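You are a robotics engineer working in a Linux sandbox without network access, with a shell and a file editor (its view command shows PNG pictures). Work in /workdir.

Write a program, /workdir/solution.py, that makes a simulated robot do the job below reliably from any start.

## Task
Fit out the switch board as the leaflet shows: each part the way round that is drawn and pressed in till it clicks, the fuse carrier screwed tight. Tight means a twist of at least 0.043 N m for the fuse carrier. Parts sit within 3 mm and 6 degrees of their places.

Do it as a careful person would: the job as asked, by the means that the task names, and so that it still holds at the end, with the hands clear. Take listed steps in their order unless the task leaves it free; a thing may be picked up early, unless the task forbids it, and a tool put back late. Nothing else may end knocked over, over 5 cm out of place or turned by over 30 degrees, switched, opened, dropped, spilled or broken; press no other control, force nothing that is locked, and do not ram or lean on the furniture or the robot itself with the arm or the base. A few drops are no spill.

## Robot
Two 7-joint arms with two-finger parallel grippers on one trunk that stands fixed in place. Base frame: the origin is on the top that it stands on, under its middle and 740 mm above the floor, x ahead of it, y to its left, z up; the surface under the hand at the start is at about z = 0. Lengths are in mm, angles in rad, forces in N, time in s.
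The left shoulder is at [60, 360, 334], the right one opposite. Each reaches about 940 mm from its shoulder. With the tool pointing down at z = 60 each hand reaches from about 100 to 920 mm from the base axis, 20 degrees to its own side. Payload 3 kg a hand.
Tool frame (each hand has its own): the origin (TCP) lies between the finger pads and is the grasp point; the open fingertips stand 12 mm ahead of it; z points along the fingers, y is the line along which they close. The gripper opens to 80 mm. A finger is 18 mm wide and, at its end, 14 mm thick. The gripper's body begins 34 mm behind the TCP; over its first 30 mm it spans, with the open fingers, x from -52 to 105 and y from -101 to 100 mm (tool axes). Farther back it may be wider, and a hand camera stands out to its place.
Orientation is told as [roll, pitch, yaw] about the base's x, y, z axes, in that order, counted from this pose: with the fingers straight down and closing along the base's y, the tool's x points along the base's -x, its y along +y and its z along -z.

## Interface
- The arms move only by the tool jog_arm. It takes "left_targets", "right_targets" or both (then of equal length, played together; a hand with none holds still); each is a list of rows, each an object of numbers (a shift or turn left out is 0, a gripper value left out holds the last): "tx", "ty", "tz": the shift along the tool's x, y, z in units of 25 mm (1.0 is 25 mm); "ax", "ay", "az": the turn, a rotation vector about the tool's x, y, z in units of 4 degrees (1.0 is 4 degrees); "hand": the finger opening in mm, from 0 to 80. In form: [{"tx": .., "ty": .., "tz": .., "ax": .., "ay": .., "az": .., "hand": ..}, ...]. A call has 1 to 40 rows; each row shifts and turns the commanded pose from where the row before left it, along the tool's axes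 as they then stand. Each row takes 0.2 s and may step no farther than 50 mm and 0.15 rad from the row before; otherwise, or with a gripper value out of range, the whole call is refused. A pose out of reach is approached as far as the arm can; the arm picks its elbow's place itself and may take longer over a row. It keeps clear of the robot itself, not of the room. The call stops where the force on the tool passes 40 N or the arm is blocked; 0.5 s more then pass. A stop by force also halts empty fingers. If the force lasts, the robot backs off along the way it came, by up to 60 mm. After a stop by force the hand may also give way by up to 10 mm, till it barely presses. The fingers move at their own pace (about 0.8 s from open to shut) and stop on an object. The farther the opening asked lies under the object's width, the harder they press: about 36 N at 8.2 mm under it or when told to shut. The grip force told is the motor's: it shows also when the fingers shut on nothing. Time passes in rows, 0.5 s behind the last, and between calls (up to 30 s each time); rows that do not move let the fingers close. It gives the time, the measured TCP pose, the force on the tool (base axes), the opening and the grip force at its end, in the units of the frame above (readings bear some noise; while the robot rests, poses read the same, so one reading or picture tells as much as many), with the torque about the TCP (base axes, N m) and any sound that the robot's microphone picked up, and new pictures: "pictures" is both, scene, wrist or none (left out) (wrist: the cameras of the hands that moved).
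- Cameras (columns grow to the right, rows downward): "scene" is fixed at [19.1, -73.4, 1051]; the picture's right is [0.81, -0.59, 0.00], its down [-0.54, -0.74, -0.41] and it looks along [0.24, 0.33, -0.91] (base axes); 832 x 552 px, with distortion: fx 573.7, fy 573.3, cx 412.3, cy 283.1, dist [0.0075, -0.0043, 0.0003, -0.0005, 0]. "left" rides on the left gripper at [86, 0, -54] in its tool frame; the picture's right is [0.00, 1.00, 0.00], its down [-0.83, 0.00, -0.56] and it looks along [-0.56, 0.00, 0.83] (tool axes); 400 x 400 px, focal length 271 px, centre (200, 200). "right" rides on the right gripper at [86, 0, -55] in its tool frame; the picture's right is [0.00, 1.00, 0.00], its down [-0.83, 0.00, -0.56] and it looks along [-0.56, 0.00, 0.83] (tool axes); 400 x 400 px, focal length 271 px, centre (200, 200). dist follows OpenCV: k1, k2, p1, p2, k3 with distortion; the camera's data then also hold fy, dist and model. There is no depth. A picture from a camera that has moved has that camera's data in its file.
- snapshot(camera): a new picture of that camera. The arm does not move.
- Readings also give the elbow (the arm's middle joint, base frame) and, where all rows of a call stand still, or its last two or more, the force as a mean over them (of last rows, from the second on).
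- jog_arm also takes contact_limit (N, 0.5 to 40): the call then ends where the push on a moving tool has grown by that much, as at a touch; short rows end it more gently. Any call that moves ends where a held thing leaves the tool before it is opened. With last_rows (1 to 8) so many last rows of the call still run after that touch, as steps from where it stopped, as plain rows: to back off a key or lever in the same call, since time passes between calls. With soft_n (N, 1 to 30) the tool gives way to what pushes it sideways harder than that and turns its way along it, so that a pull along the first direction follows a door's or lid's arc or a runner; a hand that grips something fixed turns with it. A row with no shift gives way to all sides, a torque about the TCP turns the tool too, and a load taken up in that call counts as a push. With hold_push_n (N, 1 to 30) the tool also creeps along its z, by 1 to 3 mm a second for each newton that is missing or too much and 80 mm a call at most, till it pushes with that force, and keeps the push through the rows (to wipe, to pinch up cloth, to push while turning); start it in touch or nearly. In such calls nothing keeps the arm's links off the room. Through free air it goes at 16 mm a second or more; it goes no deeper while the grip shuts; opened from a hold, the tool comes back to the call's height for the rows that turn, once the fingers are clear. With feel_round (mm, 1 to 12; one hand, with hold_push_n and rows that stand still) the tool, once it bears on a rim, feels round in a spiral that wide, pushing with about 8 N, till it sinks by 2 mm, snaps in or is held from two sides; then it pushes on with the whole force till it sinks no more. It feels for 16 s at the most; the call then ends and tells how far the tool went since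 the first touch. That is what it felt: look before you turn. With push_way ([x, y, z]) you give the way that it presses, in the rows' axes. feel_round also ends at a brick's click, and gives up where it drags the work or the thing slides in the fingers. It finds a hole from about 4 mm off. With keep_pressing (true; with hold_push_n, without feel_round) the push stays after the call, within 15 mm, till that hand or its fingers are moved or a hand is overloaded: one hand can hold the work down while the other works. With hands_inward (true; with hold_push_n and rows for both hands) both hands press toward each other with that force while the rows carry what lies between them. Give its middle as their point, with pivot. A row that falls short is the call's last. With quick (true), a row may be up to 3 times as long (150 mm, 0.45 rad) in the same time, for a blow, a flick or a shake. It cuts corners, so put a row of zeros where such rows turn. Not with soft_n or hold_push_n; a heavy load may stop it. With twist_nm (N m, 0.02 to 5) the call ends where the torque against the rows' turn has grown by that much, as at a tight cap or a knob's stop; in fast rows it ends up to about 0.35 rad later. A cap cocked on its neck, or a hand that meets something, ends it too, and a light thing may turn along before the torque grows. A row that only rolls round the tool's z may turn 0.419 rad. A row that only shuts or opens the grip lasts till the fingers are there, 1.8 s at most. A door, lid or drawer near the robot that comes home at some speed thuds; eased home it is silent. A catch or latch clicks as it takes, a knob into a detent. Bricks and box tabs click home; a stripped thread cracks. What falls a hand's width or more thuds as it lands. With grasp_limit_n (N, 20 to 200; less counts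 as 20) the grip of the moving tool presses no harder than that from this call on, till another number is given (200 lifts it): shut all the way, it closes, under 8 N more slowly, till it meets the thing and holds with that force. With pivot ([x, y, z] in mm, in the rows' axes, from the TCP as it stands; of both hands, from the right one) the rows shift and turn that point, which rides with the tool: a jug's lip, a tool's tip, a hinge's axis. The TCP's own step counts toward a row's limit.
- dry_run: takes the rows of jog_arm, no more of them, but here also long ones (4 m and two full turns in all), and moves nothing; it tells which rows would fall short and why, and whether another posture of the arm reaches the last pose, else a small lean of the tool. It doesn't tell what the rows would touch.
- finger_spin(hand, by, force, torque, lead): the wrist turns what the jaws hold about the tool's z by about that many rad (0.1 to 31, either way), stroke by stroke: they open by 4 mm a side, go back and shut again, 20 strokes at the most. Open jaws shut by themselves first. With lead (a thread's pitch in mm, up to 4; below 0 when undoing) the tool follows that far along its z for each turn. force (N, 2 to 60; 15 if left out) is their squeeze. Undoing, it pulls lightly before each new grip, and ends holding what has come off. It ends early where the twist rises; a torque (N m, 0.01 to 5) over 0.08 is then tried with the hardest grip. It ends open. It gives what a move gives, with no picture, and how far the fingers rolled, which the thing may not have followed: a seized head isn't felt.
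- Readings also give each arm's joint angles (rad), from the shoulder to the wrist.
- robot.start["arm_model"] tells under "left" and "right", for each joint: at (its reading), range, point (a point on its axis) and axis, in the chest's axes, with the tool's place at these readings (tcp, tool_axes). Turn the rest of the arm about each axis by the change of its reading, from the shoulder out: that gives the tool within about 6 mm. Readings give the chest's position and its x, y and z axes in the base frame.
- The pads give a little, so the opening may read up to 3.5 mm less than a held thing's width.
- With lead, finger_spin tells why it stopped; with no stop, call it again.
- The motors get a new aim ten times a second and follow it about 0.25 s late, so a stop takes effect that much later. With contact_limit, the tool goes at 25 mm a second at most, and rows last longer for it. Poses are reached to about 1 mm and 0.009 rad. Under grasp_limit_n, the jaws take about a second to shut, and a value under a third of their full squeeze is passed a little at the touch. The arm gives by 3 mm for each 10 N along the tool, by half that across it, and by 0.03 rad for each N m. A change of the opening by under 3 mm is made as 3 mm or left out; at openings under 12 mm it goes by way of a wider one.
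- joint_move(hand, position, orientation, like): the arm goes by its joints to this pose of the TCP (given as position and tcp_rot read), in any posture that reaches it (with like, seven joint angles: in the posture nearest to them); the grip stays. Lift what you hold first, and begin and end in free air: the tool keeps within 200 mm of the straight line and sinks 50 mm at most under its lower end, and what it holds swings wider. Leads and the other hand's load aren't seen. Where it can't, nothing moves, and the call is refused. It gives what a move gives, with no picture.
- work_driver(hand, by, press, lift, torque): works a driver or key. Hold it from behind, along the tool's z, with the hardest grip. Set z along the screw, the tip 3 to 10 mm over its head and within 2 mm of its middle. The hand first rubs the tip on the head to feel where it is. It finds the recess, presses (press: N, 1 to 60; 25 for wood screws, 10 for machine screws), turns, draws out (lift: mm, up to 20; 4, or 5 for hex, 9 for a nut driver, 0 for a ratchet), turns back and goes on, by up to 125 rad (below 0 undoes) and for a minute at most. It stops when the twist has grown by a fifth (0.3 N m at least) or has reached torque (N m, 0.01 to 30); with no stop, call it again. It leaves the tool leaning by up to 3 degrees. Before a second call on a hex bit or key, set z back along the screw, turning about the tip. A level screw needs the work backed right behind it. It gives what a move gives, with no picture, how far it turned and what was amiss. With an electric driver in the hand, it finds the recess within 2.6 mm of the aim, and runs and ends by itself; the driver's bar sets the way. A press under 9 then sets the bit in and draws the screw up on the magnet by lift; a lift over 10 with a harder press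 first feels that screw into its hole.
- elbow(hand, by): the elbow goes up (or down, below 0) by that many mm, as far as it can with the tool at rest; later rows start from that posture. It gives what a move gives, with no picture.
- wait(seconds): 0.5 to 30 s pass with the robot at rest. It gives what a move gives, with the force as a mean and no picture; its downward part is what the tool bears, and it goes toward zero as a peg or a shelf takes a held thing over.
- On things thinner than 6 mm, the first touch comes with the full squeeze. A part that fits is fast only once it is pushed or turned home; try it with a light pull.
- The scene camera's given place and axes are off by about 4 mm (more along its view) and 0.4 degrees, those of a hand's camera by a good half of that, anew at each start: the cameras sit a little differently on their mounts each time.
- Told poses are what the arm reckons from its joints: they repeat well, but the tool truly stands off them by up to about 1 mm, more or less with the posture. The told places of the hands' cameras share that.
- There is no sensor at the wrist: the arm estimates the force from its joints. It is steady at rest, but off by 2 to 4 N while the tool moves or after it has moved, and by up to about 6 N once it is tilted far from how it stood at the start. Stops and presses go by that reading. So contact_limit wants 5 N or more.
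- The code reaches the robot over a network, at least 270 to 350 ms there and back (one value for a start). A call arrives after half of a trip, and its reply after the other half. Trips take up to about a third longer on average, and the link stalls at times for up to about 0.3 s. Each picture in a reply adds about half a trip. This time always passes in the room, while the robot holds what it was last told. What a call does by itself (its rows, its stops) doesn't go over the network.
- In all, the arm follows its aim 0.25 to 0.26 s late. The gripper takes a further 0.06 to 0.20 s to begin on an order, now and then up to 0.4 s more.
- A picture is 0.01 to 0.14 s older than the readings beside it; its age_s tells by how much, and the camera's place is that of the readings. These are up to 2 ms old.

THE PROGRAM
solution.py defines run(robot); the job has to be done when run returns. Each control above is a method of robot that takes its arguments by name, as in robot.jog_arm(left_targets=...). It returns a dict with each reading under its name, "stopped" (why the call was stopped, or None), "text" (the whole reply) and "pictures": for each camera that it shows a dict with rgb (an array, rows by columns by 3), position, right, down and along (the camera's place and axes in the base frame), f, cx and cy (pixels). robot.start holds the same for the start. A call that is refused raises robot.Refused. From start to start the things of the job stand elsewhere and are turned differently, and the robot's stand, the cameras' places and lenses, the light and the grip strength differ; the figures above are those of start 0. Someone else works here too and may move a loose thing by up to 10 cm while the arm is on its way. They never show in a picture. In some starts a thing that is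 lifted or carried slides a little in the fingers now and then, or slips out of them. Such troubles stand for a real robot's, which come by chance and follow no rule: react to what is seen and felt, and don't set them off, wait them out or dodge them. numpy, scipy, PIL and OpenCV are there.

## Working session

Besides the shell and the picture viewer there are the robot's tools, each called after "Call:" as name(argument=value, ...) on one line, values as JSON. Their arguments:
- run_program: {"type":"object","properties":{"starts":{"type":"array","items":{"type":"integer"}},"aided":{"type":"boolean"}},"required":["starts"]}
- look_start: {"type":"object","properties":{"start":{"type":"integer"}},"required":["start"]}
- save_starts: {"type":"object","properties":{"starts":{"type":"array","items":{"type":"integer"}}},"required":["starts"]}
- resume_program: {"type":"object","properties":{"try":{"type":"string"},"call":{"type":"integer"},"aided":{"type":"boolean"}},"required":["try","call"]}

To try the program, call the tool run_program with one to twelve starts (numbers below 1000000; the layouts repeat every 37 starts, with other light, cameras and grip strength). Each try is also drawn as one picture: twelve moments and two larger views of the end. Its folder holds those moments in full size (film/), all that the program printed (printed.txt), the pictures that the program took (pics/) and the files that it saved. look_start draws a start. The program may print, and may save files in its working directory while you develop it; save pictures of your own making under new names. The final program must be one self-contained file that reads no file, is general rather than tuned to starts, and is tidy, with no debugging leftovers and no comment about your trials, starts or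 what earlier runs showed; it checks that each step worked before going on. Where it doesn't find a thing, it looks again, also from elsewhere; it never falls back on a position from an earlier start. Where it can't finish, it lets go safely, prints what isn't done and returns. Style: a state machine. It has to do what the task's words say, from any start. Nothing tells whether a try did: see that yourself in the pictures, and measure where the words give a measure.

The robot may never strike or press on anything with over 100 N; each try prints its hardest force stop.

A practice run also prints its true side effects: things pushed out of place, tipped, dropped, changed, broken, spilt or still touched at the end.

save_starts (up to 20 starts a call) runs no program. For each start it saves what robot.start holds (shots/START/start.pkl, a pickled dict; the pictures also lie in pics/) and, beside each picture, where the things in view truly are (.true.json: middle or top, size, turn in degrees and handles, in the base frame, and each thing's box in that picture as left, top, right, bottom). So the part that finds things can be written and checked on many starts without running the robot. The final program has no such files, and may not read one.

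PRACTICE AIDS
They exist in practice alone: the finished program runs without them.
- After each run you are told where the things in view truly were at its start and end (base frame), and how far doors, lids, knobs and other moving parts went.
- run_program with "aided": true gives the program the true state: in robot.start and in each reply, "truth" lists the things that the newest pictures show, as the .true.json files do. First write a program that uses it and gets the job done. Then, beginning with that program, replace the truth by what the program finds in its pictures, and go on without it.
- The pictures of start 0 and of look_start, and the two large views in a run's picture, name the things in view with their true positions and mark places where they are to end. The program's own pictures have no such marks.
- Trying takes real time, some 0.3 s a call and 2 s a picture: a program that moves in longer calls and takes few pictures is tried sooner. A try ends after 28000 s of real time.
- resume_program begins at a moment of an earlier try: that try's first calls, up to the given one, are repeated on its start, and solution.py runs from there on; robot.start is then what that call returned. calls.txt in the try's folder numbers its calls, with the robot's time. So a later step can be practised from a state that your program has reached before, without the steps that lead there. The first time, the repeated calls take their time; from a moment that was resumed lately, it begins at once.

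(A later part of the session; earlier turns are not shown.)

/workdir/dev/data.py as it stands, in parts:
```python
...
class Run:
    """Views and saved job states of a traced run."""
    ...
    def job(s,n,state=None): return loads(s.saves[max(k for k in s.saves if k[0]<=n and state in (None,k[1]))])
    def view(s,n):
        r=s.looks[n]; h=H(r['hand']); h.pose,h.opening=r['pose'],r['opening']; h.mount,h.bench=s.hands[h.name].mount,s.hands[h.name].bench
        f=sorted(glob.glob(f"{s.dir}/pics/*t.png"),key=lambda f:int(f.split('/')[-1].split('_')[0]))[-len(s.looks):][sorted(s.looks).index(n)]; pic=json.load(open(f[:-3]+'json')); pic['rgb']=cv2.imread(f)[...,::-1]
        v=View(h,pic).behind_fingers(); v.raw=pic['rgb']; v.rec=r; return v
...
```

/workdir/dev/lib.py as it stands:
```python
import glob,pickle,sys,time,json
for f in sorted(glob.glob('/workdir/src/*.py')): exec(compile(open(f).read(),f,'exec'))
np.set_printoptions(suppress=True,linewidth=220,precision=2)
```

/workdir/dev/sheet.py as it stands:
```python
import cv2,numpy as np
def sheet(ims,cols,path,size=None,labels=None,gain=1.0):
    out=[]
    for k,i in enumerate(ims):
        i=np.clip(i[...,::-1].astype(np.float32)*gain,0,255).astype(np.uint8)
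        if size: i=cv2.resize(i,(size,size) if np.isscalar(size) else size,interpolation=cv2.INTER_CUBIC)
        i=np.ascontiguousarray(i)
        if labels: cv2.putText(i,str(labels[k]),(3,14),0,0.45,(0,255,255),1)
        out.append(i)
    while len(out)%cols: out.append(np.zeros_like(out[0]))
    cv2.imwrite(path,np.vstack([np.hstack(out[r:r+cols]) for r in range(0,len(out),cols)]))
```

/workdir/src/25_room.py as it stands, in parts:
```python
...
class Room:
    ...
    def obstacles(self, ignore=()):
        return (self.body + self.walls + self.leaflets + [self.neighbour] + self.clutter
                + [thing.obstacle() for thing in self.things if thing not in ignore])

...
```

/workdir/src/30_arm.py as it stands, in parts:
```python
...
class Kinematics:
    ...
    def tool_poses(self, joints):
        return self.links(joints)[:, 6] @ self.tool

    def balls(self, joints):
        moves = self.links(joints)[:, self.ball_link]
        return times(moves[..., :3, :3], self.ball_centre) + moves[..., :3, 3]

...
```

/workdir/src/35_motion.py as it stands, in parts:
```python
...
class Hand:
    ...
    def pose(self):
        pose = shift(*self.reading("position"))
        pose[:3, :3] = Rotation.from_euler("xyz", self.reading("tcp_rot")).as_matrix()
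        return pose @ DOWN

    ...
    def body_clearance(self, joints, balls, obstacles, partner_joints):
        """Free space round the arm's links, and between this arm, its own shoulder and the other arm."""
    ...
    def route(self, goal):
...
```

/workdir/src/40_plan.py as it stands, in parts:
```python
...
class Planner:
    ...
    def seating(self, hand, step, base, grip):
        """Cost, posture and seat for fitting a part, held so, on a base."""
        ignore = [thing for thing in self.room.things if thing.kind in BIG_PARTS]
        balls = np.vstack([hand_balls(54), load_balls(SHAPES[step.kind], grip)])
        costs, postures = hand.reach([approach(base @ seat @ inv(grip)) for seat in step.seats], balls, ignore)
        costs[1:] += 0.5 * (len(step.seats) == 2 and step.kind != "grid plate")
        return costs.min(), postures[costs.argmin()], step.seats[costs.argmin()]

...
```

Call:
run_program(starts=[0], aided=true)

```text
start 0: the program ran to its end; ended at 1522 s after 721 calls; force stops 3, the hardest at 111 N; side effects: none; picture: runs/014_start0/film.png
truly, at the start (base frame, mm): wooden back box middle [312.0, 211.0, 25.0], turned -82.0 degrees; grid plate middle [419.0, 453.0, 8.0], turned -75.0 degrees; white switch middle [458.0, -55.0, 11.0], turned 30.0 degrees; white switch middle [205.0, 26.0, 11.0], turned 102.0 degrees; white switch middle [185.0, -92.0, 11.0], turned 137.0 degrees; white switch middle [552.0, -16.0, 11.0], turned 38.0 degrees; fan regulator middle [458.0, 170.0, 22.0], turned -100.0 degrees; socket module middle [377.0, 5.0, 16.0], turned -74.0 degrees; red switch middle [108.0, -40.0, 11.0], turned -10.0 degrees; pilot lamp middle [94.0, 231.0, 11.0], turned -98.0 degrees; fuse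 holder middle [304.0, -101.0, 11.0], turned -95.0 degrees; charging port middle [482.0, 294.0, 11.0], turned 47.0 degrees; fuse carrier middle [233.0, 427.0, 8.0], turned -14.0 degrees; drive middle [382.0, 695.0, 58.0], turned -180.0 degrees; leaflet middle [647.0, 287.0, 133.0], turned -88.0 degrees; fuse stand middle [263.0, 485.0, 12.0], turned -90.0 degrees
truly, at the end (base frame, mm): wooden back box middle [305.0, 209.0, 25.0], turned -82.0 degrees; grid plate middle [305.0, 209.0, 50.0], turned -81.0 degrees; white switch middle [333.0, 273.0, 55.0], turned -81.0 degrees; white switch middle [344.0, 203.0, 55.0], turned -81.0 degrees; white switch middle [340.0, 227.0, 55.0], turned -81.0 degrees; white switch middle [337.0, 250.0, 55.0], turned -81.0 degrees; fan regulator middle [349.0, 169.0, 58.0], turned -81.0 degrees; socket module middle [262.0, 250.0, 52.0], turned -82.0 degrees; red switch middle [108.0, -38.0, 11.0], turned -11.0 degrees; pilot lamp middle [94.0, 231.0, 11.0], turned -98.0 degrees; fuse holder middle [304.0, -101.0, 11.0], turned -95.0 degrees; charging port middle [482.0, 294.0, 11.0], turned 47.0 degrees; fuse carrier middle [233.0, 427.0, 8.0], turned -14.0 degrees; drive middle [382.0, 695.0, 58.0], turned -180.0 degrees; wireless adaptor middle [276.0, 695.0, 28.0], turned -90.0 degrees; key chart middle [587.0, -410.0, 133.0], turned -90.0 degrees
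ow pilot lamp True [ 0.85 -0.65] [2.43 0.1  0.4 ] 0.5 [('pilot lamp', [-1.0, -0.3, -0.2], -98.0, 86)]
   #675 follow fuse carrier True [ 0.67 -0.41] [0.82 0.29 0.24] 0.3 [('fuse carrier', [-1.0, -0.4, -0.2], -14.0, 90)]
   things grid plate 305,209; fuse holder 303,-100; red switch 108,-39; fuse stand 226,485; charging port 481,294; knob 87,511; pilot lamp 94,231; fuse carrier 234,427 clutter 17
   way 3.1 red switch [109. -40.  12.] right SET_DOWN cpu 0.4
#675 1404s FETCH red switch
   #679 follow red switch True [ 0.85 -0.77] [-0.58  0.28 -0.27] 0.6 [('red switch', [-0.0, -0.7, -0.3], -11.0, 86)]
   #681 follow red switch True [ 0.8  -0.78] [-0.11  0.06 -0.53] 0.0 [('red switch', [0.1, -0.7, 0.2], -11.0, 86)]
FETCH: the fingers met 45 mm where the red switch has 39
#684 1438s RECOVER red switch
#685 1440s SURVEY red switch
   #708 follow fuse holder True [ 0.89 -0.63] [ 0.31 -0.11  0.34] 0.6 [('fuse holder', [0.2, -0.0, -1.1], -95.0, 86)]
   #708 follow red switch True [ 0.85 -0.75] [ 0.36  1.38 -0.  ] 0.4 [('red switch', [-0.3, -1.1, 0.2], -11.0, 86)]
   #708 follow fuse stand True [ 0.98 -0.79] [-0.03  0.42 -0.06] 0.5 []
   #708 follow charging port True [ 0.86 -0.63] [ 0.45 -0.77  0.11] 0.4 [('charging port', [-0.1, 0.4, -0.3], 47.0, 86)]
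   #708 follow knob True [ 0.98 -0.54] [ 0.67  0.6  -0.01] 1.0 [('regulator knob', [0.2, -2.0, -0.0], -100.0, 0)]
   #708 follow pilot lamp True [ 0.84 -0.64] [-0.77  0.44  0.42] 0.4 [('pilot lamp', [-0.2, -0.7, -0.6], -98.0, 86)]
   #708 follow fuse carrier True [ 0.61 -0.48] [0.1  0.21 0.2 ] 0.2 [('fuse carrier', [-1.2, -0.7, -0.4], -14.0, 90)]
   things grid plate 305,209; fuse holder 303,-100; red switch 108,-37; fuse stand 226,486; charging port 482,293; knob 87,512; pilot lamp 94,231; fuse carrier 234,427 clutter 13
   way 2.5 red switch [108. -38.  11.] left SET_DOWN cpu 0.4
#708 1489s FETCH red switch
   #711 follow red switch True [ 0.85 -0.81] [-0.34 -0.77  0.04] 0.4 [('red switch', [0.1, -0.3, 0.2], -11.0, 86)]
   #713 follow red switch True [ 0.8  -0.77] [ 0.3  -0.24 -0.  ] 0.1 [('red switch', [-0.2, -0.0, 0.2], -11.0, 86)]
FETCH: the fingers met 45 mm where the red switch has 39
#716 1516s RECOVER red switch
#716 1516s FINISH red switch
Not done: the red switch is not fitted.
Not done: the pilot lamp is not fitted.
Not done: the fuse holder is not fitted.
Not done: the charging port is not fitted.
Not done: the fuse carrier is not fitted.
Not done: the knob is not fitted.
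END #718 1521s fitted 7 cpu 174
```

```bash
cd /workdir && cut -c1-210 runs/014_start0/printed.txt
```

```text
#0 0s RISE grid plate
#2 3s SURVEY grid plate
   things back box 311,211; grid plate 419,453; fan regulator 458,170; fuse stand 262,485; socket 377,5; fuse holder 303,-101; white switch 204,27; red switch 107,-39; white switch 458,-55; pilot lamp 93,231; c
   way 2.5 grid plate [419. 454.   8.] left INSERT cpu 0.1
#26 50s FETCH grid plate
   #29 follow grid plate True [0.79] [ 0.03 -0.65 -0.29] 0.2 [('grid plate', [-0.2, 0.1, 0.4], -75.0, 0)]
   #31 follow grid plate True [0.76] [ 0.24  0.06 -0.08] 0.0 [('grid plate', [-0.5, 0.0, 0.5], -75.0, 0)]
#34 70s INSERT grid plate
   #36 joint_move stopped (left hand): the force on the tool passed its limit at 111 N (the readings are fro {'stopped (left hand)': 'the force on the tool passed its limit at 111 N (the readings are from after
INSERT: the left arm was stopped: stopped (left hand): the force on the tool passed its limit at 111 N (the readings are from after the stop); the commanded pose is now the measured one
#36 76s RECOVER grid plate
#37 78s LOOK_AROUND grid plate
   #43 follow fan regulator False [0.23 0.  ] [0. 0. 0.] 0.0 [('fan regulator', [-0.8, -0.3, 0.8], -100.0, 0)]
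   #43 follow pilot lamp False [ 0.89 -0.28] [0. 0. 0.] 0.0 [('pilot lamp', [0.6, -0.1, 0.0], -98.0, 86)]
   #43 follow charging port False [ 0.   -0.08] [0. 0. 0.] 0.0 [('charging port', [-0.9, -0.2, 0.2], 47.0, 86)]
   #43 follow knob True [ 0.92 -0.65] [ 0.63 -0.47 -0.03] 0.0 []
   things back box 311,211; fuse stand 262,485; socket 377,5; fuse holder 303,-101; white switch 204,27; red switch 107,-39; white switch 458,-55; white switch 552,-15; white switch 184,-91; knob 87,510; fuse c
#43 85s INSERT grid plate
   #45 grip [0.12] [0. 0. 0.] [-0. -0. -0.]
   #45 follow back box True [0.52] [ 0.52 -1.72 -0.1 ] 0.2 [('wooden back box', [-0.1, 0.2, 0.0], -81.0, 0)]
   #47 grip [0.14] [0. 0. 0.] [-0. -0. -0.]
   entered [ 0.04 -0.06 -0.85 -0.01  0.01  0.  ]
   #54 jog_arm stopped in row 1 (left hand): the force on the tool passed its limit at 100 N (the reading {'heard': 'snap'} F [-0.5, -1.0, -4.1] w 33.1
   pressed [-0.52  1.49 -6.67 -0.02  0.    0.01] snap
   #56 jog_arm stopped in row 1 (left hand): the force on the tool passed its limit at 45 N (the readings {} F [-0.8, 0.2, 0.4] w 43.2
#57 110s VERIFY grid plate
   way 0.8 white switch [458. -55.  11.] left HAND_OVER cpu 0.2
#57 110s FETCH white switch
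   #60 follow white switch True [ 0.86 -0.91] [-0.45 -0.1  -0.22] 0.4 [('white switch', [0.3, 0.3, 0.3], 30.0, 86)]
   #62 follow white switch True [ 0.78 -0.69] [-0.03 -0.13 -0.04] 0.2 [('white switch', [0.3, 0.4, 0.4], 30.0, 86)]
#65 124s HAND_OVER white switch
   #67 grip [0.59] [-0.01  0.34  0.61] [-0.01  0.31  0.  ]
   #77 grip [ 0.76 -0.38] [-0.29 -0.13 -0.05] [-0.03 -0.46  0.12]
   fits [ 0.59  0.76  0.76  0.76 -0.38]
#77 144s INSERT white switch
   #81 grip [ 0.78 -0.62] [ 0.33 -0.24  0.07] [ 0.06 -0.51 -0.11]
   #81 follow grid plate True [0.84] [-2.47  0.96  0.11] 0.3 [('wooden back box', [0.4, 0.3, -4.1], -82.0, 0), ('grid plate', [0.4, 0.3, 20.9], -81.0, 0)]
   #83 grip [ 0.72 -0.61] [-0.21  0.3   0.23] [0.08 0.19 0.07]
   #83 follow grid plate True [0.84] [ 0.18 -0.06 -0.16] 0.0 [('wooden back box', [0.3, 0.4, -4.0], -82.0, 0), ('grid plate', [0.3, 0.4, 21.0], -81.0, 0)]
   #86 jog_arm stopped in row 5 (right hand): the force on the tool changed by as much as was asked; the  {} F [-2.2, 2.2, 1.8] w 45.1
   entered [-0.32 -0.68 18.86 -0.   -0.   -0.01]
   #87 jog_arm stopped in row 3 (right hand): it sank and bears again, or is held from two sides; the com {'the right tool went since the first touch': [-0.6, -0.6, -13.0]} F [-1.6, 1.0, 2.4] w 45.1
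   felt [ 0.59 -0.06  5.87  0.    0.    0.  ]
   #92 jog_arm None {'heard': 'snap'} F [-1.9, -3.6, 17.7] w 45.1
   pressed [ 0.48 -0.27  0.26  0.    0.    0.  ] snap
#95 175s VERIFY white switch
   way 0.6 white switch [552. -15.  11.] left HAND_OVER cpu 0.1
#95 175s FETCH white switch
   #101 follow white switch True [ 0.83 -0.87] [-0.32 -0.25 -0.15] 0.2 [('white switch', [0.2, -0.6, 0.1], 38.0, 86)]
   #103 follow white switch True [ 0.81 -0.74] [-0.03  0.12 -0.22] 0.3 [('white switch', [0.2, -0.7, 0.4], 38.0, 86)]
#106 199s HAND_OVER white switch
   #108 grip [0.61] [-0.62 -0.09  0.88] [ 0.1  -0.13 -0.03]
   #118 grip [ 0.79 -0.38] [ 0.15  0.01 -0.13] [ 0.1  -0.11  0.13]
   fits [ 0.61  0.72  0.78  0.79 -0.38]
#118 219s INSERT white switch
   #122 grip [ 0.73 -0.65] [ 0.19 -0.44  0.35] [ 0.01  0.29 -0.02]
   #122 follow grid plate True [0.83] [-0.12 -0.11 -0.06] 0.1 [('wooden back box', [0.4, 0.4, -10.9], -82.0, 0), ('grid plate', [0.4, 0.4, 14.1], -81.0, 0)]
   #124 grip [ 0.74 -0.65] [0.25 0.19 0.01] [0.2  0.04 0.05]
   #124 follow grid plate True [0.83] [0.11 0.15 0.04] 0.0 [('wooden back box', [0.3, 0.3, -10.9], -82.0, 0), ('grid plate', [0.3, 0.3, 14.1], -81.0, 0)]
   #126 jog_arm stopped in row 7 (right hand): the force on the tool changed by as much as was asked; the  {} F [1.8, 2.2, -0.6] w 45.1
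   entered [ 0.56  0.12 10.36 -0.    0.01 -0.  ]
   #133 jog_arm None {'heard': 'snap'} F [-1.4, -1.5, 12.3] w 45.1
   pressed [-0.17  0.24 -0.03  0.    0.   -0.  ] snap
#136 248s VERIFY white switch
   way 0.9 white switch [184. -92.  11.] left HAND_OVER cpu 0.1
#136 248s FETCH white switch
   #142 follow white switch True [ 0.59 -0.85] [ 0.95 -0.76 -0.13] 0.3 [('white switch', [-0.2, 0.3, 0.0], 137.0, 86)]
   #144 follow white switch True [ 0.63 -0.69] [ 0.11  0.01 -0.47] 0.4 [('white switch', [-0.3, 0.3, 0.5], 137.0, 86)]
#147 271s HAND_OVER white switch
HAND_OVER: the left arm refused a move: it found no way there; nothing moved
#147 271s RECOVER white switch
#148 273s HAND_OVER white switch
   #150 grip [0.61] [-1.02  0.14  0.44] [ 0.    0.21 -0.02]
   #160 grip [ 0.8  -0.39] [-0.29 -0.12 -0.07] [ 0.11 -0.3   0.17]
   fits [ 0.61  0.74  0.68  0.8  -0.39]
#160 295s INSERT white switch
   #164 grip [ 0.67 -0.7 ] [ 0.55 -0.53  0.82] [-0.08  0.19 -0.05]
   #164 follow grid plate True [0.79] [ 0.04  0.36 -0.19] 0.1 [('wooden back box', [0.2, -0.1, -10.7], -81.0, 0), ('grid plate', [0.2, -0.1, 14.3], -81.0, 0)]
   #166 grip [ 0.68 -0.68] [-0.6   0.8  -0.47] [ 0.27  0.74 -0.02]
   #166 follow grid plate True [0.76] [ 0.3  -0.26  0.02] 0.1 [('wooden back box', [-0.1, 0.2, -10.7], -81.0, 0), ('grid plate', [-0.1, 0.2, 14.3], -81.0, 0)]
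   #168 jog_arm stopped in row 6 (right hand): the force on the tool changed by as much as was asked; the  {} F [-2.6, 1.9, 1.7] w 45.1
   entered [ 0.36 -0.4  12.79  0.   -0.    0.  ]
   #175 jog_arm None {'heard': 'snap'} F [-1.1, -2.4, 19.0] w 45.1
   pressed [ 0.08 -0.01  1.09 -0.    0.    0.  ] snap
#178 326s VERIFY white switch
   way 1.1 white switch [204.  27.  11.] right HAND_OVER cpu 0.0
#178 326s FETCH white switch
   #180 follow white switch True [ 0.63 -0.87] [ 0.54 -0.4  -0.14] 0.4 [('white switch', [0.4, -0.6, 0.1], 102.0, 86)]
   #182 follow white switch True [ 0.71 -0.84] [ 0.13 -0.27 -0.25] 0.1 [('white switch', [0.3, -0.4, 0.4], 102.0, 86)]
#185 338s HAND_OVER white switch
   #188 grip [0.81] [-0.57 -0.09  0.13] [ 0.21 -0.23 -0.02]
   #199 grip [ 0.77 -0.3 ] [-0.18 -0.21 -0.03] [ 0.19 -0.2   0.11]
   fits [ 0.81  0.8   0.76  0.77 -0.3 ]
#199 361s INSERT white switch
   #202 grip [ 0.75 -0.72] [ 0.12  0.23 -0.31] [0.03 0.39 0.08]
   #202 follow grid plate True [0.88] [ 0.47  0.25 -0.12] 0.2 [('wooden back box', [-0.6, -0.1, -10.6], -82.0, 0), ('grid plate', [-0.6, -0.1, 14.4], -81.0, 0)]
   #204 grip [ 0.73 -0.67] [ 0.38 -0.36 -0.11] [ 0.08  0.11 -0.02]
   #204 follow grid plate True [0.81] [-0.17  0.07  0.03] 0.1 [('wooden back box', [-0.4, -0.2, -10.6], -82.0, 0), ('grid plate', [-0.4, -0.2, 14.4], -81.0, 0)]
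   #208 jog_arm stopped in row 8 (left hand): the force on the tool changed by as much as was asked; the c {} F [-0.1, 0.3, 1.6] w 45.1
   entered [0.46 0.14 6.27 0.   0.   0.  ]
   #213 jog_arm None {'heard': 'snap'} F [-3.7, 3.3, 18.4] w 45.1
   pressed [ 0.23  0.2   1.27  0.   -0.    0.  ] snap
#216 389s VERIFY white switch
CHOOSE: neither hand can take the fan regulator
#216 389s RECOVER fan regulator
#217 391s LOOK_AROUND fan regulator
LOOK_AROUND: the right arm refused a move: it found no way there; nothing moved
#219 397s RECOVER fan regulator
#219 397s SURVEY fan regulator
   #242 follow fuse stand False [0.13 0.19] [0. 0. 0.] 0.0 []
   #242 follow socket True [ 0.68 -0.76] [-0.86 -0.16  0.54] 0.7 [('socket module', [0.8, -0.5, -0.1], -74.0, 0)]
   #242 follow fuse holder True [ 0.72 -0.67] [-1.29  0.18  0.67] 0.5 [('fuse holder', [1.3, 0.1, 0.1], -95.0, 86)]
   #242 follow red switch True [ 0.82 -0.6 ] [-0.21 -0.62 -0.16] 0.2 [('red switch', [0.8, 0.4, 0.1], -10.0, 86)]
   #242 follow knob True [ 0.93 -0.6 ] [-0.31  0.29 -0.13] 0.0 []
   #242 follow fuse carrier False [ 0.64 -0.26] [0. 0. 0.] 0.0 [('fuse carrier', [-0.1, -0.2, 0.0], -14.0, 90)]
   #242 follow fan regulator False [0.12 0.9 ] [0. 0. 0.] 0.0 []
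   #242 follow pilot lamp False [0.09 0.53] [0. 0. 0.] 0.0 []
   things grid plate 310,211; socket 376,5; fuse holder 302,-101; red switch 107,-40; knob 87,510; fan regulator 457,170; fuse stand 226,485; charging port 482,294; pilot lamp 93,230 clutter 17
   way 1.4 fan regulator [458. 171.  22.] left SET_DOWN cpu 1.3
#242 438s FETCH fan regulator
   #245 follow fan regulator True [ 0.82 -0.8 ] [ 1.2  -0.25 -0.01] 0.1 [('fan regulator', [-1.1, -0.3, -0.2], -100.0, 0)]
   #247 follow fan regulator True [ 0.62 -0.72] [ 0.12 -0.11 -0.33] 0.0 [('fan regulator', [-1.2, -0.2, 0.2], -100.0, 0)]
#250 463s SET_DOWN fan regulator
   #252 grip [ 0.69 -0.53] [-0.09  0.12 -0.04] [ 0.07 -0.88 -0.01]
   #254 jog_arm stopped in row 4 (left hand): the force on the tool changed by as much as was asked; the c {} F [0.7, 0.8, 0.1] w 45.5
   way 0.2 fan regulator [ 420. -120.   22.] right INSERT cpu 0.1
#256 476s FETCH fan regulator
   #261 follow fan regulator True [ 0.78 -0.87] [-0.55 -0.13  0.2 ] 0.0 [('fan regulator', [-0.3, 0.5, 0.3], -100.0, 0)]
   #263 follow fan regulator True [ 0.73 -0.84] [ 0.15 -0.   -0.14] 0.1 [('fan regulator', [-0.5, 0.5, 0.4], -100.0, 0)]
#266 495s INSERT fan regulator
   #268 grip [ 0.63 -0.63] [ 0.16 -0.3  -0.26] [-0.02 -1.02 -0.06]
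   #268 follow grid plate True [0.83] [ 0.19 -0.13 -0.42] 0.2 [('wooden back box', [-0.3, -0.6, -11.3], -81.0, 0), ('grid plate', [-0.3, -0.6, 13.7], -81.0, 0)]
   #270 grip [ 0.62 -0.65] [ 0.65  0.01 -0.01] [-0.06  0.27  0.02]
   #270 follow grid plate True [0.79] [-0.15  0.02 -0.08] 0.2 [('wooden back box', [-0.2, -0.7, -11.2], -81.0, 0), ('grid plate', [-0.2, -0.7, 13.8], -81.0, 0)]
   #272 jog_arm stopped in row 4 (right hand): the force on the tool changed by as much as was asked; the  {} F [0.1, 1.4, 0.8] w 45.3
   entered [-1.17  0.32 19.73  0.   -0.01 -0.  ]
   #273 jog_arm None {'the right tool went since the first touch': [-4.5, -2.8, -0.3]} F [0.5, -0.2, 8.0] w 45.3
   felt [-2.74 -4.5   1.32  0.    0.    0.01]
   #275 jog_arm None {'heard': 'snap'} F [-5.5, -8.2, 26.9] w 45.3
   pressed [-2.76 -4.57  0.22  0.    0.    0.  ] snap
#278 531s VERIFY fan regulator
   way 0.2 socket [376.   5.  16.] right INSERT cpu 0.1
#278 531s FETCH socket
   #281 follow socket True [ 0.68 -0.88] [0.66 0.02 0.04] 0.4 [('socket module', [0.1, -0.5, -0.2], -74.0, 0)]
   #283 follow socket True [ 0.58 -0.81] [ 0.31 -0.2  -0.09] 0.1 [('socket module', [-0.2, -0.3, -0.1], -74.0, 0)]
#286 544s INSERT socket
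INSERT: the right arm refused a move: it found no way there; nothing moved
#287 546s RECOVER socket
#288 549s INSERT socket
   #290 grip [ 0.59 -0.65] [ 1.64 -0.8  -0.89] [-0.17  0.89 -0.1 ]
   #290 follow grid plate True [0.63] [-4.15 -1.98 -0.15] 0.1 [('wooden back box', [0.0, -0.6, -14.6], -81.0, 0), ('grid plate', [0.0, -0.6, 10.4], -81.0, 0)]
   #292 grip [ 0.66 -0.64] [-0.35 -0.3   0.44] [-0.1  -0.44 -0.18]
   #292 follow grid plate True [0.57] [ 0.16 -0.17  0.07] 0.1 [('wooden back box', [-0.2, -0.5, -14.6], -81.0, 0), ('grid plate', [-0.2, -0.5, 10.4], -81.0, 0)]
   entered [-0.62  0.38  1.71  0.    0.   -0.01]
   #297 jog_arm None {'heard': 'snap'} F [-2.2, -6.2, 18.4] w 45.1
   pressed [-0.54  0.38  0.51  0.01 -0.   -0.  ] snap
#300 566s VERIFY socket
   way 3.0 red switch [107. -40.  11.] left SET_DOWN cpu 0.3
#300 566s FETCH red switch
   #306 follow red switch True [ 0.87 -0.8 ] [ 0.89  0.31 -0.06] 0.4 [('red switch', [-0.1, 0.1, 0.1], -10.0, 86)]
   #308 follow red switch True [ 0.78 -0.73] [ 0.08 -0.26 -0.15] 0.0 [('red switch', [-0.1, 0.4, 0.3], -10.0, 86)]
FETCH: the fingers met 45 mm where the red switch has 39
#311 589s RECOVER red switch
#312 590s SURVEY red switch
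   #337 follow fuse holder True [ 0.9  -0.59] [0.36 0.17 0.9 ] 0.7 [('fuse holder', [1.0, -0.1, -0.8], -95.0, 86)]
   #337 follow red switch True [ 0.85 -0.64] [-0.5  -0.45  0.72] 0.0 [('red switch', [0.4, -0.2, -0.4], -10.0, 86)]
   #337 follow knob False [ 0.88 -0.08] [0. 0. 0.] 0.0 []
   #337 follow fuse stand True [ 0.84 -0.75] [-0.11 -0.22 -0.02] 0.0 []
   #337 follow charging port True [ 0.86 -0.59] [-0.09 -0.54 -0.18] 0.1 [('charging port', [0.1, 0.4, -0.6], 47.0, 86)]
   #337 follow pilot lamp True [ 0.88 -0.58] [-0.35  1.64 -0.01] 0.5 [('pilot lamp', [0.7, -1.3, 0.3], -98.0, 86)]
   things grid plate 305,209; fuse holder 302,-100; red switch 107,-40; fuse stand 226,485; charging port 481,293; pilot lamp 93,232; fuse carrier 234,427 clutter 12
   way 2.8 red switch [108. -41.  11.] left SET_DOWN cpu 0.3
#337 641s FETCH red switch
   #340 follow red switch True [ 0.85 -0.8 ] [ 0.72 -0.01 -0.34] 0.2 [('red switch', [-0.4, -0.1, -0.1], -10.0, 86)]
   #342 follow red switch True [ 0.76 -0.74] [-0.63 -0.02 -0.18] 0.1 [('red switch', [0.3, -0.1, 0.1], -10.0, 86)]
FETCH: the fingers met 45 mm where the red switch has 39
#345 668s RECOVER red switch
#346 670s SURVEY red switch
   #371 follow fuse holder True [ 0.67 -0.62] [0.15 0.55 0.09] 0.5 [('fuse holder', [0.8, -0.7, -0.9], -95.0, 86)]
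   #371 follow red switch True [ 0.75 -0.58] [-1.17  0.97  0.18] 0.7 [('red switch', [1.4, -1.1, -0.1], -10.0, 86)]
   #371 follow fuse stand True [ 0.85 -0.65] [-0.31  0.33  0.21] 0.5 []
   #371 follow charging port True [ 0.86 -0.61] [-0.02  0.43 -0.1 ] 0.4 [('charging port', [0.1, -0.0, -0.5], 47.0, 86)]
   #371 follow pilot lamp True [ 0.84 -0.55] [-2.09  0.33 -0.01] 0.4 [('pilot lamp', [2.8, -1.6, 0.3], -98.0, 86)]
   #371 follow fuse carrier False [ 0.61 -0.22] [0. 0. 0.] 0.0 [('fuse carrier', [-1.4, -0.4, -0.4], -14.0, 90)]
   things grid plate 305,209; fuse holder 303,-100; red switch 106,-39; fuse stand 225,486; charging port 481,294; pilot lamp 91,232; knob 87,512 clutter 15
   way 3.0 red switch [107. -40.  11.] left SET_DOWN cpu 0.3
#371 725s FETCH red switch
   #374 follow red switch True [ 0.88 -0.8 ] [ 1.43 -0.63 -0.18] 0.7 [('red switch', [0.0, -0.4, 0.1], -10.0, 86)]
   #376 follow red switch True [ 0.79 -0.7 ] [-0.14 -0.12 -0.04] 0.1 [('red switch', [0.2, -0.3, 0.1], -10.0, 86)]
FETCH: the fingers met 45 mm where the red switch has 39
#379 748s RECOVER red switch
#380 750s SURVEY red switch
   #405 follow fuse holder True [ 0.86 -0.65] [ 0.53 -0.94 -0.17] 0.5 [('fuse holder', [0.3, 0.3, -0.8], -95.0, 86)]
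   #405 follow red switch True [ 0.76 -0.51] [-1.31 -0.12  0.08] 0.4 [('red switch', [1.5, -0.2, 0.0], -10.0, 86)]
   #405 follow fuse stand True [ 0.93 -0.8 ] [-0.34 -0.26 -0.37] 0.5 []
   #405 follow charging port True [ 0.88 -0.51] [ 1.    0.02 -0.27] 0.0 [('charging port', [-0.9, -0.1, -0.2], 47.0, 86)]
   #405 follow pilot lamp False [ 0.79 -0.33] [0. 0. 0.] 0.0 [('pilot lamp', [2.8, -1.6, 0.3], -98.0, 86)]
   #405 follow knob True [ 0.94 -0.51] [-0.32 -0.93 -0.04] 1.0 []
   things grid plate 305,209; fuse holder 303,-101; red switch 106,-40; fuse stand 225,485; charging port 482,294; knob 87,511; fuse carrier 233,427 clutter 14
   way 3.1 red switch [107. -41.  11.] left SET_DOWN cpu 0.3
#405 797s FETCH red switch
   #408 follow red switch True [ 0.89 -0.81] [ 1.5   0.21 -0.06] 0.6 [('red switch', [-0.0, -0.4, 0.1], -10.0, 86)]
   #410 follow red switch True [ 0.77 -0.73] [-0.26 -0.25 -0.17] 0.0 [('red switch', [0.2, -0.2, 0.3], -10.0, 86)]
FETCH: the fingers met 45 mm where the red switch has 39
#413 823s RECOVER red switch
#414 824s SURVEY red switch
   #439 follow fuse holder True [ 0.86 -0.71] [-0.09  0.59  0.01] 0.4 [('fuse holder', [0.4, -0.3, -0.8], -95.0, 86)]
   #439 follow red switch True [ 0.7 -0.6] [0.92 0.64 0.54] 0.5 [('red switch', [-0.7, 0.2, -0.3], -10.0, 86)]
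   #439 follow fuse stand True [ 0.88 -0.74] [0.6  0.16 0.1 ] 0.2 []
   #439 follow charging port True [ 0.78 -0.5 ] [-0.97  0.2   0.53] 0.3 [('charging port', [0.1, -0.3, -0.7], 47.0, 86)]
   #439 follow knob True [ 0.96 -0.53] [ 0.66  0.29 -0.02] 0.4 [('regulator knob', [0.3, -1.4, -0.0], -100.0, 0)]
   #439 follow fuse carrier True [ 0.66 -0.44] [0.98 0.33 0.28] 0.1 [('fuse carrier', [-1.3, -0.5, -0.3], -14.0, 90)]
   things grid plate 305,209; fuse holder 303,-100; red switch 108,-40; fuse stand 226,485; charging port 481,294; knob 87,511; fuse carrier 234,427; pilot lamp 94,231 clutter 16
   way 3.2 red switch [109. -40.  11.] left SET_DOWN cpu 0.3
#439 875s FETCH red switch
   #442 follow red switch True [ 0.89 -0.81] [-0.59 -0.36 -0.27] 0.7 [('red switch', [-0.1, 0.6, -0.0], -10.0, 86)]
   #444 follow red switch True [ 0.81 -0.73] [ 0.02  0.09 -0.4 ] 0.1 [('red switch', [-0.1, 0.5, 0.4], -10.0, 86)]
FETCH: the fingers met 45 mm where the red switch has 39
#447 904s RECOVER red switch
#448 906s SURVEY red switch
   #473 follow fuse holder True [ 0.9  -0.56] [-0.15  0.07  0.08] 0.8 [('fuse holder', [0.6, -0.4, -0.8], -95.0, 86)]
   #473 follow red switch True [ 0.84 -0.75] [-0.38  1.04  0.01] 0.4 [('red switch', [0.3, -0.6, 0.4], -10.0, 86)]
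   #473 follow fuse stand True [ 0.97 -0.71] [-0.05  0.12  0.06] 0.2 []
   #473 follow charging port True [ 0.88 -0.62] [ 0.2  -0.38 -0.35] 0.3 [('charging port', [-0.2, 0.1, -0.4], 47.0, 86)]
   #473 follow knob True [ 0.89 -0.54] [0.19 0.42 0.02] 1.7 [('regulator knob', [0.1, -1.8, -0.0], -100.0, 0)]
   #473 follow fuse carrier True [ 0.63 -0.46] [-0.05  0.26  0.05] 0.5 [('fuse carrier', [-1.3, -0.7, -0.3], -14.0, 90)]
   #473 follow pilot lamp True [ 0.8  -0.64] [-1.05  0.38  0.51] 0.2 [('pilot lamp', [0.1, -0.8, -0.5], -98.0, 86)]
   things grid plate 305,210; fuse holder 303,-100; red switch 107,-39; fuse stand 226,486; charging port 482,293; knob 87,511; fuse carrier 234,427; pilot lamp 93,231 clutter 13
   way 2.5 red switch [108. -39.  11.] left SET_DOWN cpu 0.4
#473 957s FETCH red switch
   #476 follow red switch True [ 0.89 -0.8 ] [ 0.01 -0.83  0.06] 0.3 [('red switch', [0.2, 0.3, 0.3], -10.0, 86)]
   #478 follow red switch True [ 0.83 -0.76] [ 0.49 -0.06  0.01] 0.2 [('red switch', [-0.2, 0.3, 0.3], -10.0, 86)]
FETCH: the fingers met 45 mm where the red switch has 39
#481 982s RECOVER red switch
#482 984s SURVEY red switch
   #507 follow fuse holder True [ 0.75 -0.68] [ 0.26 -0.17 -0.06] 0.2 [('fuse holder', [0.3, -0.2, -0.8], -95.0, 86)]
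   #507 follow red switch True [ 0.91 -0.68] [-1.37  1.32 -0.01] 0.5 [('red switch', [1.1, -1.0, 0.3], -11.0, 86)]
   #507 follow fuse stand True [ 0.92 -0.82] [-0.64 -0.03 -0.3 ] 0.1 []
   #507 follow charging port True [ 0.87 -0.56] [ 0.88  0.09 -0.42] 0.1 [('charging port', [-1.0, 0.0, 0.0], 47.0, 86)]
   #507 follow fuse carrier False [ 0.72 -0.31] [0. 0. 0.] 0.0 [('fuse carrier', [-1.3, -0.7, -0.3], -14.0, 90)]
   #507 follow pilot lamp True [ 0.8  -0.62] [-0.47 -0.42 -0.24] 0.2 [('pilot lamp', [0.6, -0.4, -0.3], -98.0, 86)]
   things grid plate 305,209; fuse holder 303,-100; red switch 106,-38; fuse stand 225,486; charging port 483,293; knob 87,511; pilot lamp 93,231 clutter 12
   way 2.5 red switch [107. -39.  11.] left SET_DOWN cpu 0.4
#507 1034s FETCH red switch
   #510 follow red switch True [ 0.89 -0.8 ] [ 0.65 -0.46  0.02] 0.8 [('red switch', [0.5, -0.5, 0.3], -11.0, 86)]
   #512 follow red switch True [ 0.81 -0.76] [0.63 0.03 0.14] 0.1 [('red switch', [-0.1, -0.5, 0.2], -11.0, 86)]
FETCH: the fingers met 45 mm where the red switch has 39
#515 1054s RECOVER red switch
#516 1056s SURVEY red switch
   #541 follow fuse holder True [ 0.76 -0.71] [-1.18 -0.37 -0.38] 0.6 [('fuse holder', [1.5, 0.2, -0.4], -95.0, 86)]
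   #541 follow red switch True [ 0.81 -0.61] [-1.19 -0.18 -0.1 ] 0.5 [('red switch', [1.0, -0.4, 0.3], -11.0, 86)]
   #541 follow fuse stand True [ 0.8  -0.72] [ 0.82 -0.33  0.27] 0.2 []
   #541 follow charging port True [ 0.8  -0.51] [-0.83  0.49  0.18] 0.7 [('charging port', [-0.2, -0.5, -0.2], 47.0, 86)]
   #541 follow knob True [ 0.92 -0.56] [-0.64 -0.57 -0.13] 1.9 []
   #541 follow pilot lamp True [ 0.77 -0.55] [ 0.34 -0.53 -0.42] 0.2 [('pilot lamp', [0.3, 0.2, 0.1], -98.0, 86)]
   things grid plate 305,209; fuse holder 302,-101; red switch 106,-39; fuse stand 226,485; charging port 482,294; knob 87,511; pilot lamp 93,230; fuse carrier 233,426 clutter 11
   way 2.6 red switch [107. -40.  11.] left SET_DOWN cpu 0.4
#541 1103s FETCH red switch
   #544 follow red switch True [ 0.89 -0.81] [0.6  0.47 0.1 ] 0.4 [('red switch', [0.4, -0.8, 0.2], -11.0, 86)]
   #546 follow red switch True [ 0.8  -0.75] [ 0.34 -0.57 -0.04] 0.1 [('red switch', [0.1, -0.3, 0.2], -11.0, 86)]
FETCH: the fingers met 45 mm where the red switch has 39
#549 1124s RECOVER red switch
#550 1126s SURVEY red switch
   #575 follow fuse holder True [ 0.9 -0.6] [0.3  0.59 0.38] 0.2 [('fuse holder', [1.2, -0.4, -0.8], -95.0, 86)]
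   #575 follow red switch True [ 0.84 -0.62] [-0.08  0.12  0.74] 0.5 [('red switch', [0.2, -0.4, -0.5], -10.0, 86)]
   #575 follow fuse stand True [ 0.88 -0.74] [0.01 0.3  0.19] 0.2 []
   #575 follow charging port True [ 0.81 -0.61] [-0.24 -0.81  0.26] 0.3 [('charging port', [0.1, 0.3, -0.4], 47.0, 86)]
   #575 follow knob True [ 0.81 -0.58] [0.97 0.89 0.18] 1.9 []
   #575 follow pilot lamp True [ 0.86 -0.45] [0.09 1.07 0.19] 0.2 [('pilot lamp', [0.2, -0.9, -0.1], -98.0, 86)]
   #575 follow fuse carrier True [ 0.69 -0.47] [0.56 0.8  0.5 ] 0.9 [('fuse carrier', [-1.3, -0.8, -0.5], -14.0, 90)]
   things grid plate 305,209; fuse holder 302,-100; red switch 107,-39; fuse stand 226,486; charging port 481,293; knob 88,512; pilot lamp 93,231; fuse carrier 234,427 clutter 15
   way 2.8 red switch [108. -40.  12.] left SET_DOWN cpu 0.4
#575 1175s FETCH red switch
   #578 follow red switch True [ 0.88 -0.81] [ 0.56 -0.73 -0.37] 0.3 [('red switch', [-0.4, 0.3, -0.2], -10.0, 86)]
   #580 follow red switch True [ 0.79 -0.69] [-0.53  0.22 -0.33] 0.1 [('red switch', [0.1, 0.1, 0.2], -10.0, 86)]
FETCH: the fingers met 45 mm where the red switch has 39
#583 1205s RECOVER red switch
#584 1206s SURVEY red switch
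   #609 follow fuse holder True [ 0.88 -0.62] [0.16 0.14 0.09] 0.3 [('fuse holder', [1.0, -0.6, -0.9], -95.0, 86)]
   #609 follow red switch True [ 0.74 -0.6 ] [0.66 0.11 1.09] 0.0 [('red switch', [-0.5, -0.0, -0.9], -10.0, 86)]
   #609 follow fuse stand True [ 0.97 -0.8 ] [-0.35 -0.26 -0.05] 0.1 []
   #609 follow charging port True [ 0.87 -0.6 ] [-0.06  0.17  0.  ] 0.3 [('charging port', [0.1, 0.2, -0.4], 47.0, 86)]
   #609 follow knob True [ 0.94 -0.49] [-1.44  0.74 -0.01] 0.3 []
   #609 follow pilot lamp True [ 0.85 -0.53] [-1.16  0.13  0.02] 0.3 [('pilot lamp', [1.4, -1.0, -0.1], -98.0, 86)]
   #609 follow fuse carrier True [ 0.65 -0.43] [-0.14 -0.35  0.12] 0.2 [('fuse carrier', [-1.2, -0.4, -0.6], -14.0, 90)]
   things grid plate 305,209; fuse holder 303,-100; red switch 108,-39; fuse stand 226,485; charging port 481,293; knob 86,512; pilot lamp 92,232; fuse carrier 234,427 clutter 11
   way 3.0 red switch [109. -40.  12.] left SET_DOWN cpu 0.4
#609 1260s FETCH red switch
   #612 follow red switch True [ 0.85 -0.78] [ 0.33 -0.4  -0.64] 0.2 [('red switch', [-0.8, 0.4, -0.3], -10.0, 86)]
   #614 follow red switch True [ 0.82 -0.74] [-0.84  0.34 -0.41] 0.2 [('red switch', [0.0, 0.1, 0.1], -10.0, 86)]
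FETCH: the fingers met 45 mm where the red switch has 39
#617 1287s RECOVER red switch
#618 1289s SURVEY red switch
   #643 follow fuse holder True [ 0.86 -0.69] [ 0.77 -0.86 -0.07] 0.4 [('fuse holder', [0.3, 0.3, -0.8], -95.0, 86)]
   #643 follow red switch True [ 0.75 -0.6 ] [-1.52  0.7   0.2 ] 0.3 [('red switch', [1.5, -0.6, -0.1], -11.0, 86)]
   #643 follow fuse stand True [ 0.9 -0.8] [-0.61  0.14 -0.3 ] 0.2 []
   #643 follow charging port True [ 0.86 -0.53] [ 0.9   0.28 -0.13] 0.0 [('charging port', [-0.8, -0.1, -0.3], 47.0, 86)]
   #643 follow knob True [ 0.95 -0.51] [ 0.36 -1.42 -0.04] 2.9 []
   #643 follow pilot lamp True [ 0.79 -0.56] [-0.09 -0.87 -0.26] 0.2 [('pilot lamp', [1.4, -0.2, 0.2], -98.0, 86)]
   #643 follow fuse carrier False [ 0.77 -0.32] [0. 0. 0.] 0.0 [('fuse carrier', [-1.2, -0.4, -0.6], -14.0, 90)]
   things grid plate 305,209; fuse holder 303,-101; red switch 106,-39; fuse stand 225,485; charging port 482,294; knob 87,511; pilot lamp 92,231; fuse carrier 233,427 clutter 15
   way 3.0 red switch [106. -39.  11.] right SET_DOWN cpu 0.4
#643 1335s FETCH red switch
   #646 follow red switch True [ 0.86 -0.8 ] [ 1.25  0.23 -0.1 ] 0.0 [('red switch', [0.3, -0.8, 0.0], -11.0, 86)]
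   #648 follow red switch True [ 0.83 -0.76] [ 0.05 -0.34  0.09] 0.2 [('red switch', [0.2, -0.5, -0.0], -11.0, 86)]
FETCH: the fingers met 45 mm where the red switch has 39
#651 1365s RECOVER red switch
#652 1367s SURVEY red switch
   #675 follow fuse holder True [ 0.63 -0.7 ] [-0.26  0.41  0.01] 1.0 [('fuse holder', [0.4, -0.1, -0.8], -95.0, 86)]
   #675 follow red switch True [ 0.81 -0.56] [ 0.81 -0.11  0.55] 0.8 [('red switch', [-0.6, -0.3, -0.6], -11.0, 86)]
   #675 follow fuse stand True [ 0.81 -0.73] [0.65 0.08 0.1 ] 0.7 []
   #675 follow charging port True [ 0.81 -0.6 ] [-1.17  0.26 -0.11] 0.4 [('charging port', [0.4, -0.4, -0.2], 47.0, 86)]
   #675 follow pilot lamp True [ 0.85 -0.65] [2.43 0.1  0.4 ] 0.5 [('pilot lamp', [-1.0, -0.3, -0.2], -98.0, 86)]
   #675 follow fuse carrier True [ 0.67 -0.41] [0.82 0.29 0.24] 0.3 [('fuse carrier', [-1.0, -0.4, -0.2], -14.0, 90)]
   things grid plate 305,209; fuse holder 303,-100; red switch 108,-39; fuse stand 226,485; charging port 481,294; knob 87,511; pilot lamp 94,231; fuse carrier 234,427 clutter 17
   way 3.1 red switch [109. -40.  12.] right SET_DOWN cpu 0.4
#675 1404s FETCH red switch
   #679 follow red switch True [ 0.85 -0.77] [-0.58  0.28 -0.27] 0.6 [('red switch', [-0.0, -0.7, -0.3], -11.0, 86)]
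   #681 follow red switch True [ 0.8  -0.78] [-0.11  0.06 -0.53] 0.0 [('red switch', [0.1, -0.7, 0.2], -11.0, 86)]
FETCH: the fingers met 45 mm where the red switch has 39
#684 1438s RECOVER red switch
#685 1440s SURVEY red switch
   #708 follow fuse holder True [ 0.89 -0.63] [ 0.31 -0.11  0.34] 0.6 [('fuse holder', [0.2, -0.0, -1.1], -95.0, 86)]
   #708 follow red switch True [ 0.85 -0.75] [ 0.36  1.38 -0.  ] 0.4 [('red switch', [-0.3, -1.1, 0.2], -11.0, 86)]
   #708 follow fuse stand True [ 0.98 -0.79] [-0.03  0.42 -0.06] 0.5 []
   #708 follow charging port True [ 0.86 -0.63] [ 0.45 -0.77  0.11] 0.4 [('charging port', [-0.1, 0.4, -0.3], 47.0, 86)]
   #708 follow knob True [ 0.98 -0.54] [ 0.67  0.6  -0.01] 1.0 [('regulator knob', [0.2, -2.0, -0.0], -100.0, 0)]
   #708 follow pilot lamp True [ 0.84 -0.64] [-0.77  0.44  0.42] 0.4 [('pilot lamp', [-0.2, -0.7, -0.6], -98.0, 86)]
   #708 follow fuse carrier True [ 0.61 -0.48] [0.1  0.21 0.2 ] 0.2 [('fuse carrier', [-1.2, -0.7, -0.4], -14.0, 90)]
   things grid plate 305,209; fuse holder 303,-100; red switch 108,-37; fuse stand 226,486; charging port 482,293; knob 87,512; pilot lamp 94,231; fuse carrier 234,427 clutter 13
   way 2.5 red switch [108. -38.  11.] left SET_DOWN cpu 0.4
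#708 1489s FETCH red switch
   #711 follow red switch True [ 0.85 -0.81] [-0.34 -0.77  0.04] 0.4 [('red switch', [0.1, -0.3, 0.2], -11.0, 86)]
   #713 follow red switch True [ 0.8  -0.77] [ 0.3  -0.24 -0.  ] 0.1 [('red switch', [-0.2, -0.0, 0.2], -11.0, 86)]
FETCH: the fingers met 45 mm where the red switch has 39
#716 1516s RECOVER red switch
#716 1516s FINISH red switch
Not done: the red switch is not fitted.
Not done: the pilot lamp is not fitted.
Not done: the fuse holder is not fitted.
Not done: the charging port is not fitted.
Not done: the fuse carrier is not fitted.
Not done: the knob is not fitted.
END #718 1521s fitted 7 cpu 174
```

```bash
cd /workdir && cat > tmp/a.py <<'EOF'
exec(open('dev/data.py').read())
r=Run('014')
j=r.job(34,'INSERT'); h=j.holder; print('from',h.joints, h.pose[:3,3])
c,q,seat=j.planner.seating(h,j.step,j.base.pose,h.grip); print(c,q)
way=h.route(q); print(np.array(way), h.arm.tool_poses(np.array(way))[:,:3,3])
j2=r.job(36,'RECOVER'); h2=j2.holder; print('stop',h2.joints,h2.pose[:3], h2.readings['left_force'])
a=h.joints
for b in way:
    for s in np.linspace(0,1,6):
        q=a+(b-a)*s; P=h.arm.tool_poses(q[None]); print(q,P[0,:3,3],P[0,:3,2],h.body_clearance(q[None],h.balls(),h.room.obstacles(),h.partner.joints))
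    a=b
ims=[r.view(n).raw for n in (31,39,45,47)]
sheet(ims,4,'tmp/a.png')
EOF
python3 tmp/a.py; sed -n 33,38p runs/014_start0/calls.txt; ls runs/014_start0/film
```

```text
from [ 0.9   0.18 -1.06  2.79  0.55  0.3  -1.99] [415.3 464.   86.1]
1.823477928075599 [-1.47  1.01  1.69  2.92 -1.32  1.05 -3.15]
[[ 0.07 -0.19 -0.39  2.82 -0.14  0.5  -1.5 ]
 [-0.29  0.59  0.31  2.85 -0.39  0.68 -2.57]
 [-1.47  1.01  1.69  2.92 -1.32  1.05 -3.15]] [[415.04 464.33 156.31]
 [158.93 322.29 -26.84]
 [313.37 199.58 129.59]]
stop [-0.44  0.19  0.17  2.88  0.25  0.53 -2.8 ] [[  0.58   0.73  -0.36 299.4 ]
 [  0.69  -0.67  -0.26 408.9 ]
 [ -0.43  -0.1   -0.9   29.6 ]] [2.0, 0.5, 1.3]
[ 0.9   0.18 -1.06  2.79  0.55  0.3  -1.99] [415.03 464.32  86.31] [ 0. -0. -1.] [139.55]
[ 0.73  0.1  -0.92  2.79  0.41  0.34 -1.89] [412.38 452.44  88.16] [-0.02 -0.06 -1.  ] [147.62]
[ 0.57  0.03 -0.79  2.8   0.27  0.38 -1.8 ] [412.57 445.43  97.94] [-0.03 -0.09 -1.  ] [157.89]
[ 0.4  -0.05 -0.66  2.81  0.13  0.42 -1.7 ] [414.12 444.77 113.76] [-0.03 -0.09 -1.  ] [165.96]
[ 0.24 -0.12 -0.52  2.81 -0.01  0.46 -1.6 ] [415.43 451.1  133.75] [-0.01 -0.06 -1.  ] [170.91]
[ 0.07 -0.19 -0.39  2.82 -0.14  0.5  -1.5 ] [415.04 464.33 156.31] [ 0. -0. -1.] [176.5]
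[ 0.07 -0.19 -0.39  2.82 -0.14  0.5  -1.5 ] [415.04 464.33 156.31] [ 0. -0. -1.] [176.5]
[ 0.   -0.04 -0.25  2.82 -0.19  0.54 -1.72] [378.3  444.83 101.17] [-0.19  0.04 -0.98] [158.71]
[-0.07  0.12 -0.11  2.83 -0.24  0.57 -1.93] [331.3  422.08  51.81] [-0.38  0.08 -0.92] [138.91]
[-0.14  0.28  0.03  2.84 -0.29  0.61 -2.15] [276.59 394.52  12.22] [-0.54  0.1  -0.84] [118.33]
[-0.21  0.43  0.17  2.85 -0.34  0.64 -2.36] [217.75 361.27 -14.6 ] [-0.67  0.11 -0.73] [97.26]
[-0.29  0.59  0.31  2.85 -0.39  0.68 -2.57] [158.93 322.29 -26.84] [-0.78  0.11 -0.62] [64.02]
[-0.29  0.59  0.31  2.85 -0.39  0.68 -2.57] [158.93 322.29 -26.84] [-0.78  0.11 -0.62] [64.02]
[-0.52  0.67  0.59  2.87 -0.57  0.75 -2.69] [141.15 279.43 -13.11] [-0.78  0.13 -0.62] [54.78]
[-0.76  0.76  0.86  2.88 -0.76  0.83 -2.81] [149.15 239.94   8.22] [-0.71  0.13 -0.69] [54.09]
[-1.    0.84  1.14  2.89 -0.95  0.9  -2.92] [183.36 209.09  36.48] [-0.57  0.1  -0.82] [97.95]
[-1.23  0.92  1.41  2.91 -1.13  0.97 -3.04] [240.85 193.21  74.92] [-0.33  0.04 -0.94] [116.42]
[-1.47  1.01  1.69  2.92 -1.32  1.05 -3.15] [313.37 199.58 129.59] [-0.  0. -1.] [115.37]
33 68.3 s jog_arm
34 70.1 s jog_arm
35 73.2 s joint_move
36 76.2 s joint_move
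37 77.9 s jog_arm
38 79.4 s joint_move
00_0s.png
01_45s.png
02_98s.png
03_144s.png
04_232s.png
05_328s.png
06_524s.png
07_739s.png
08_915s.png
09_1081s.png
10_1352s.png
11_1522s.png
```

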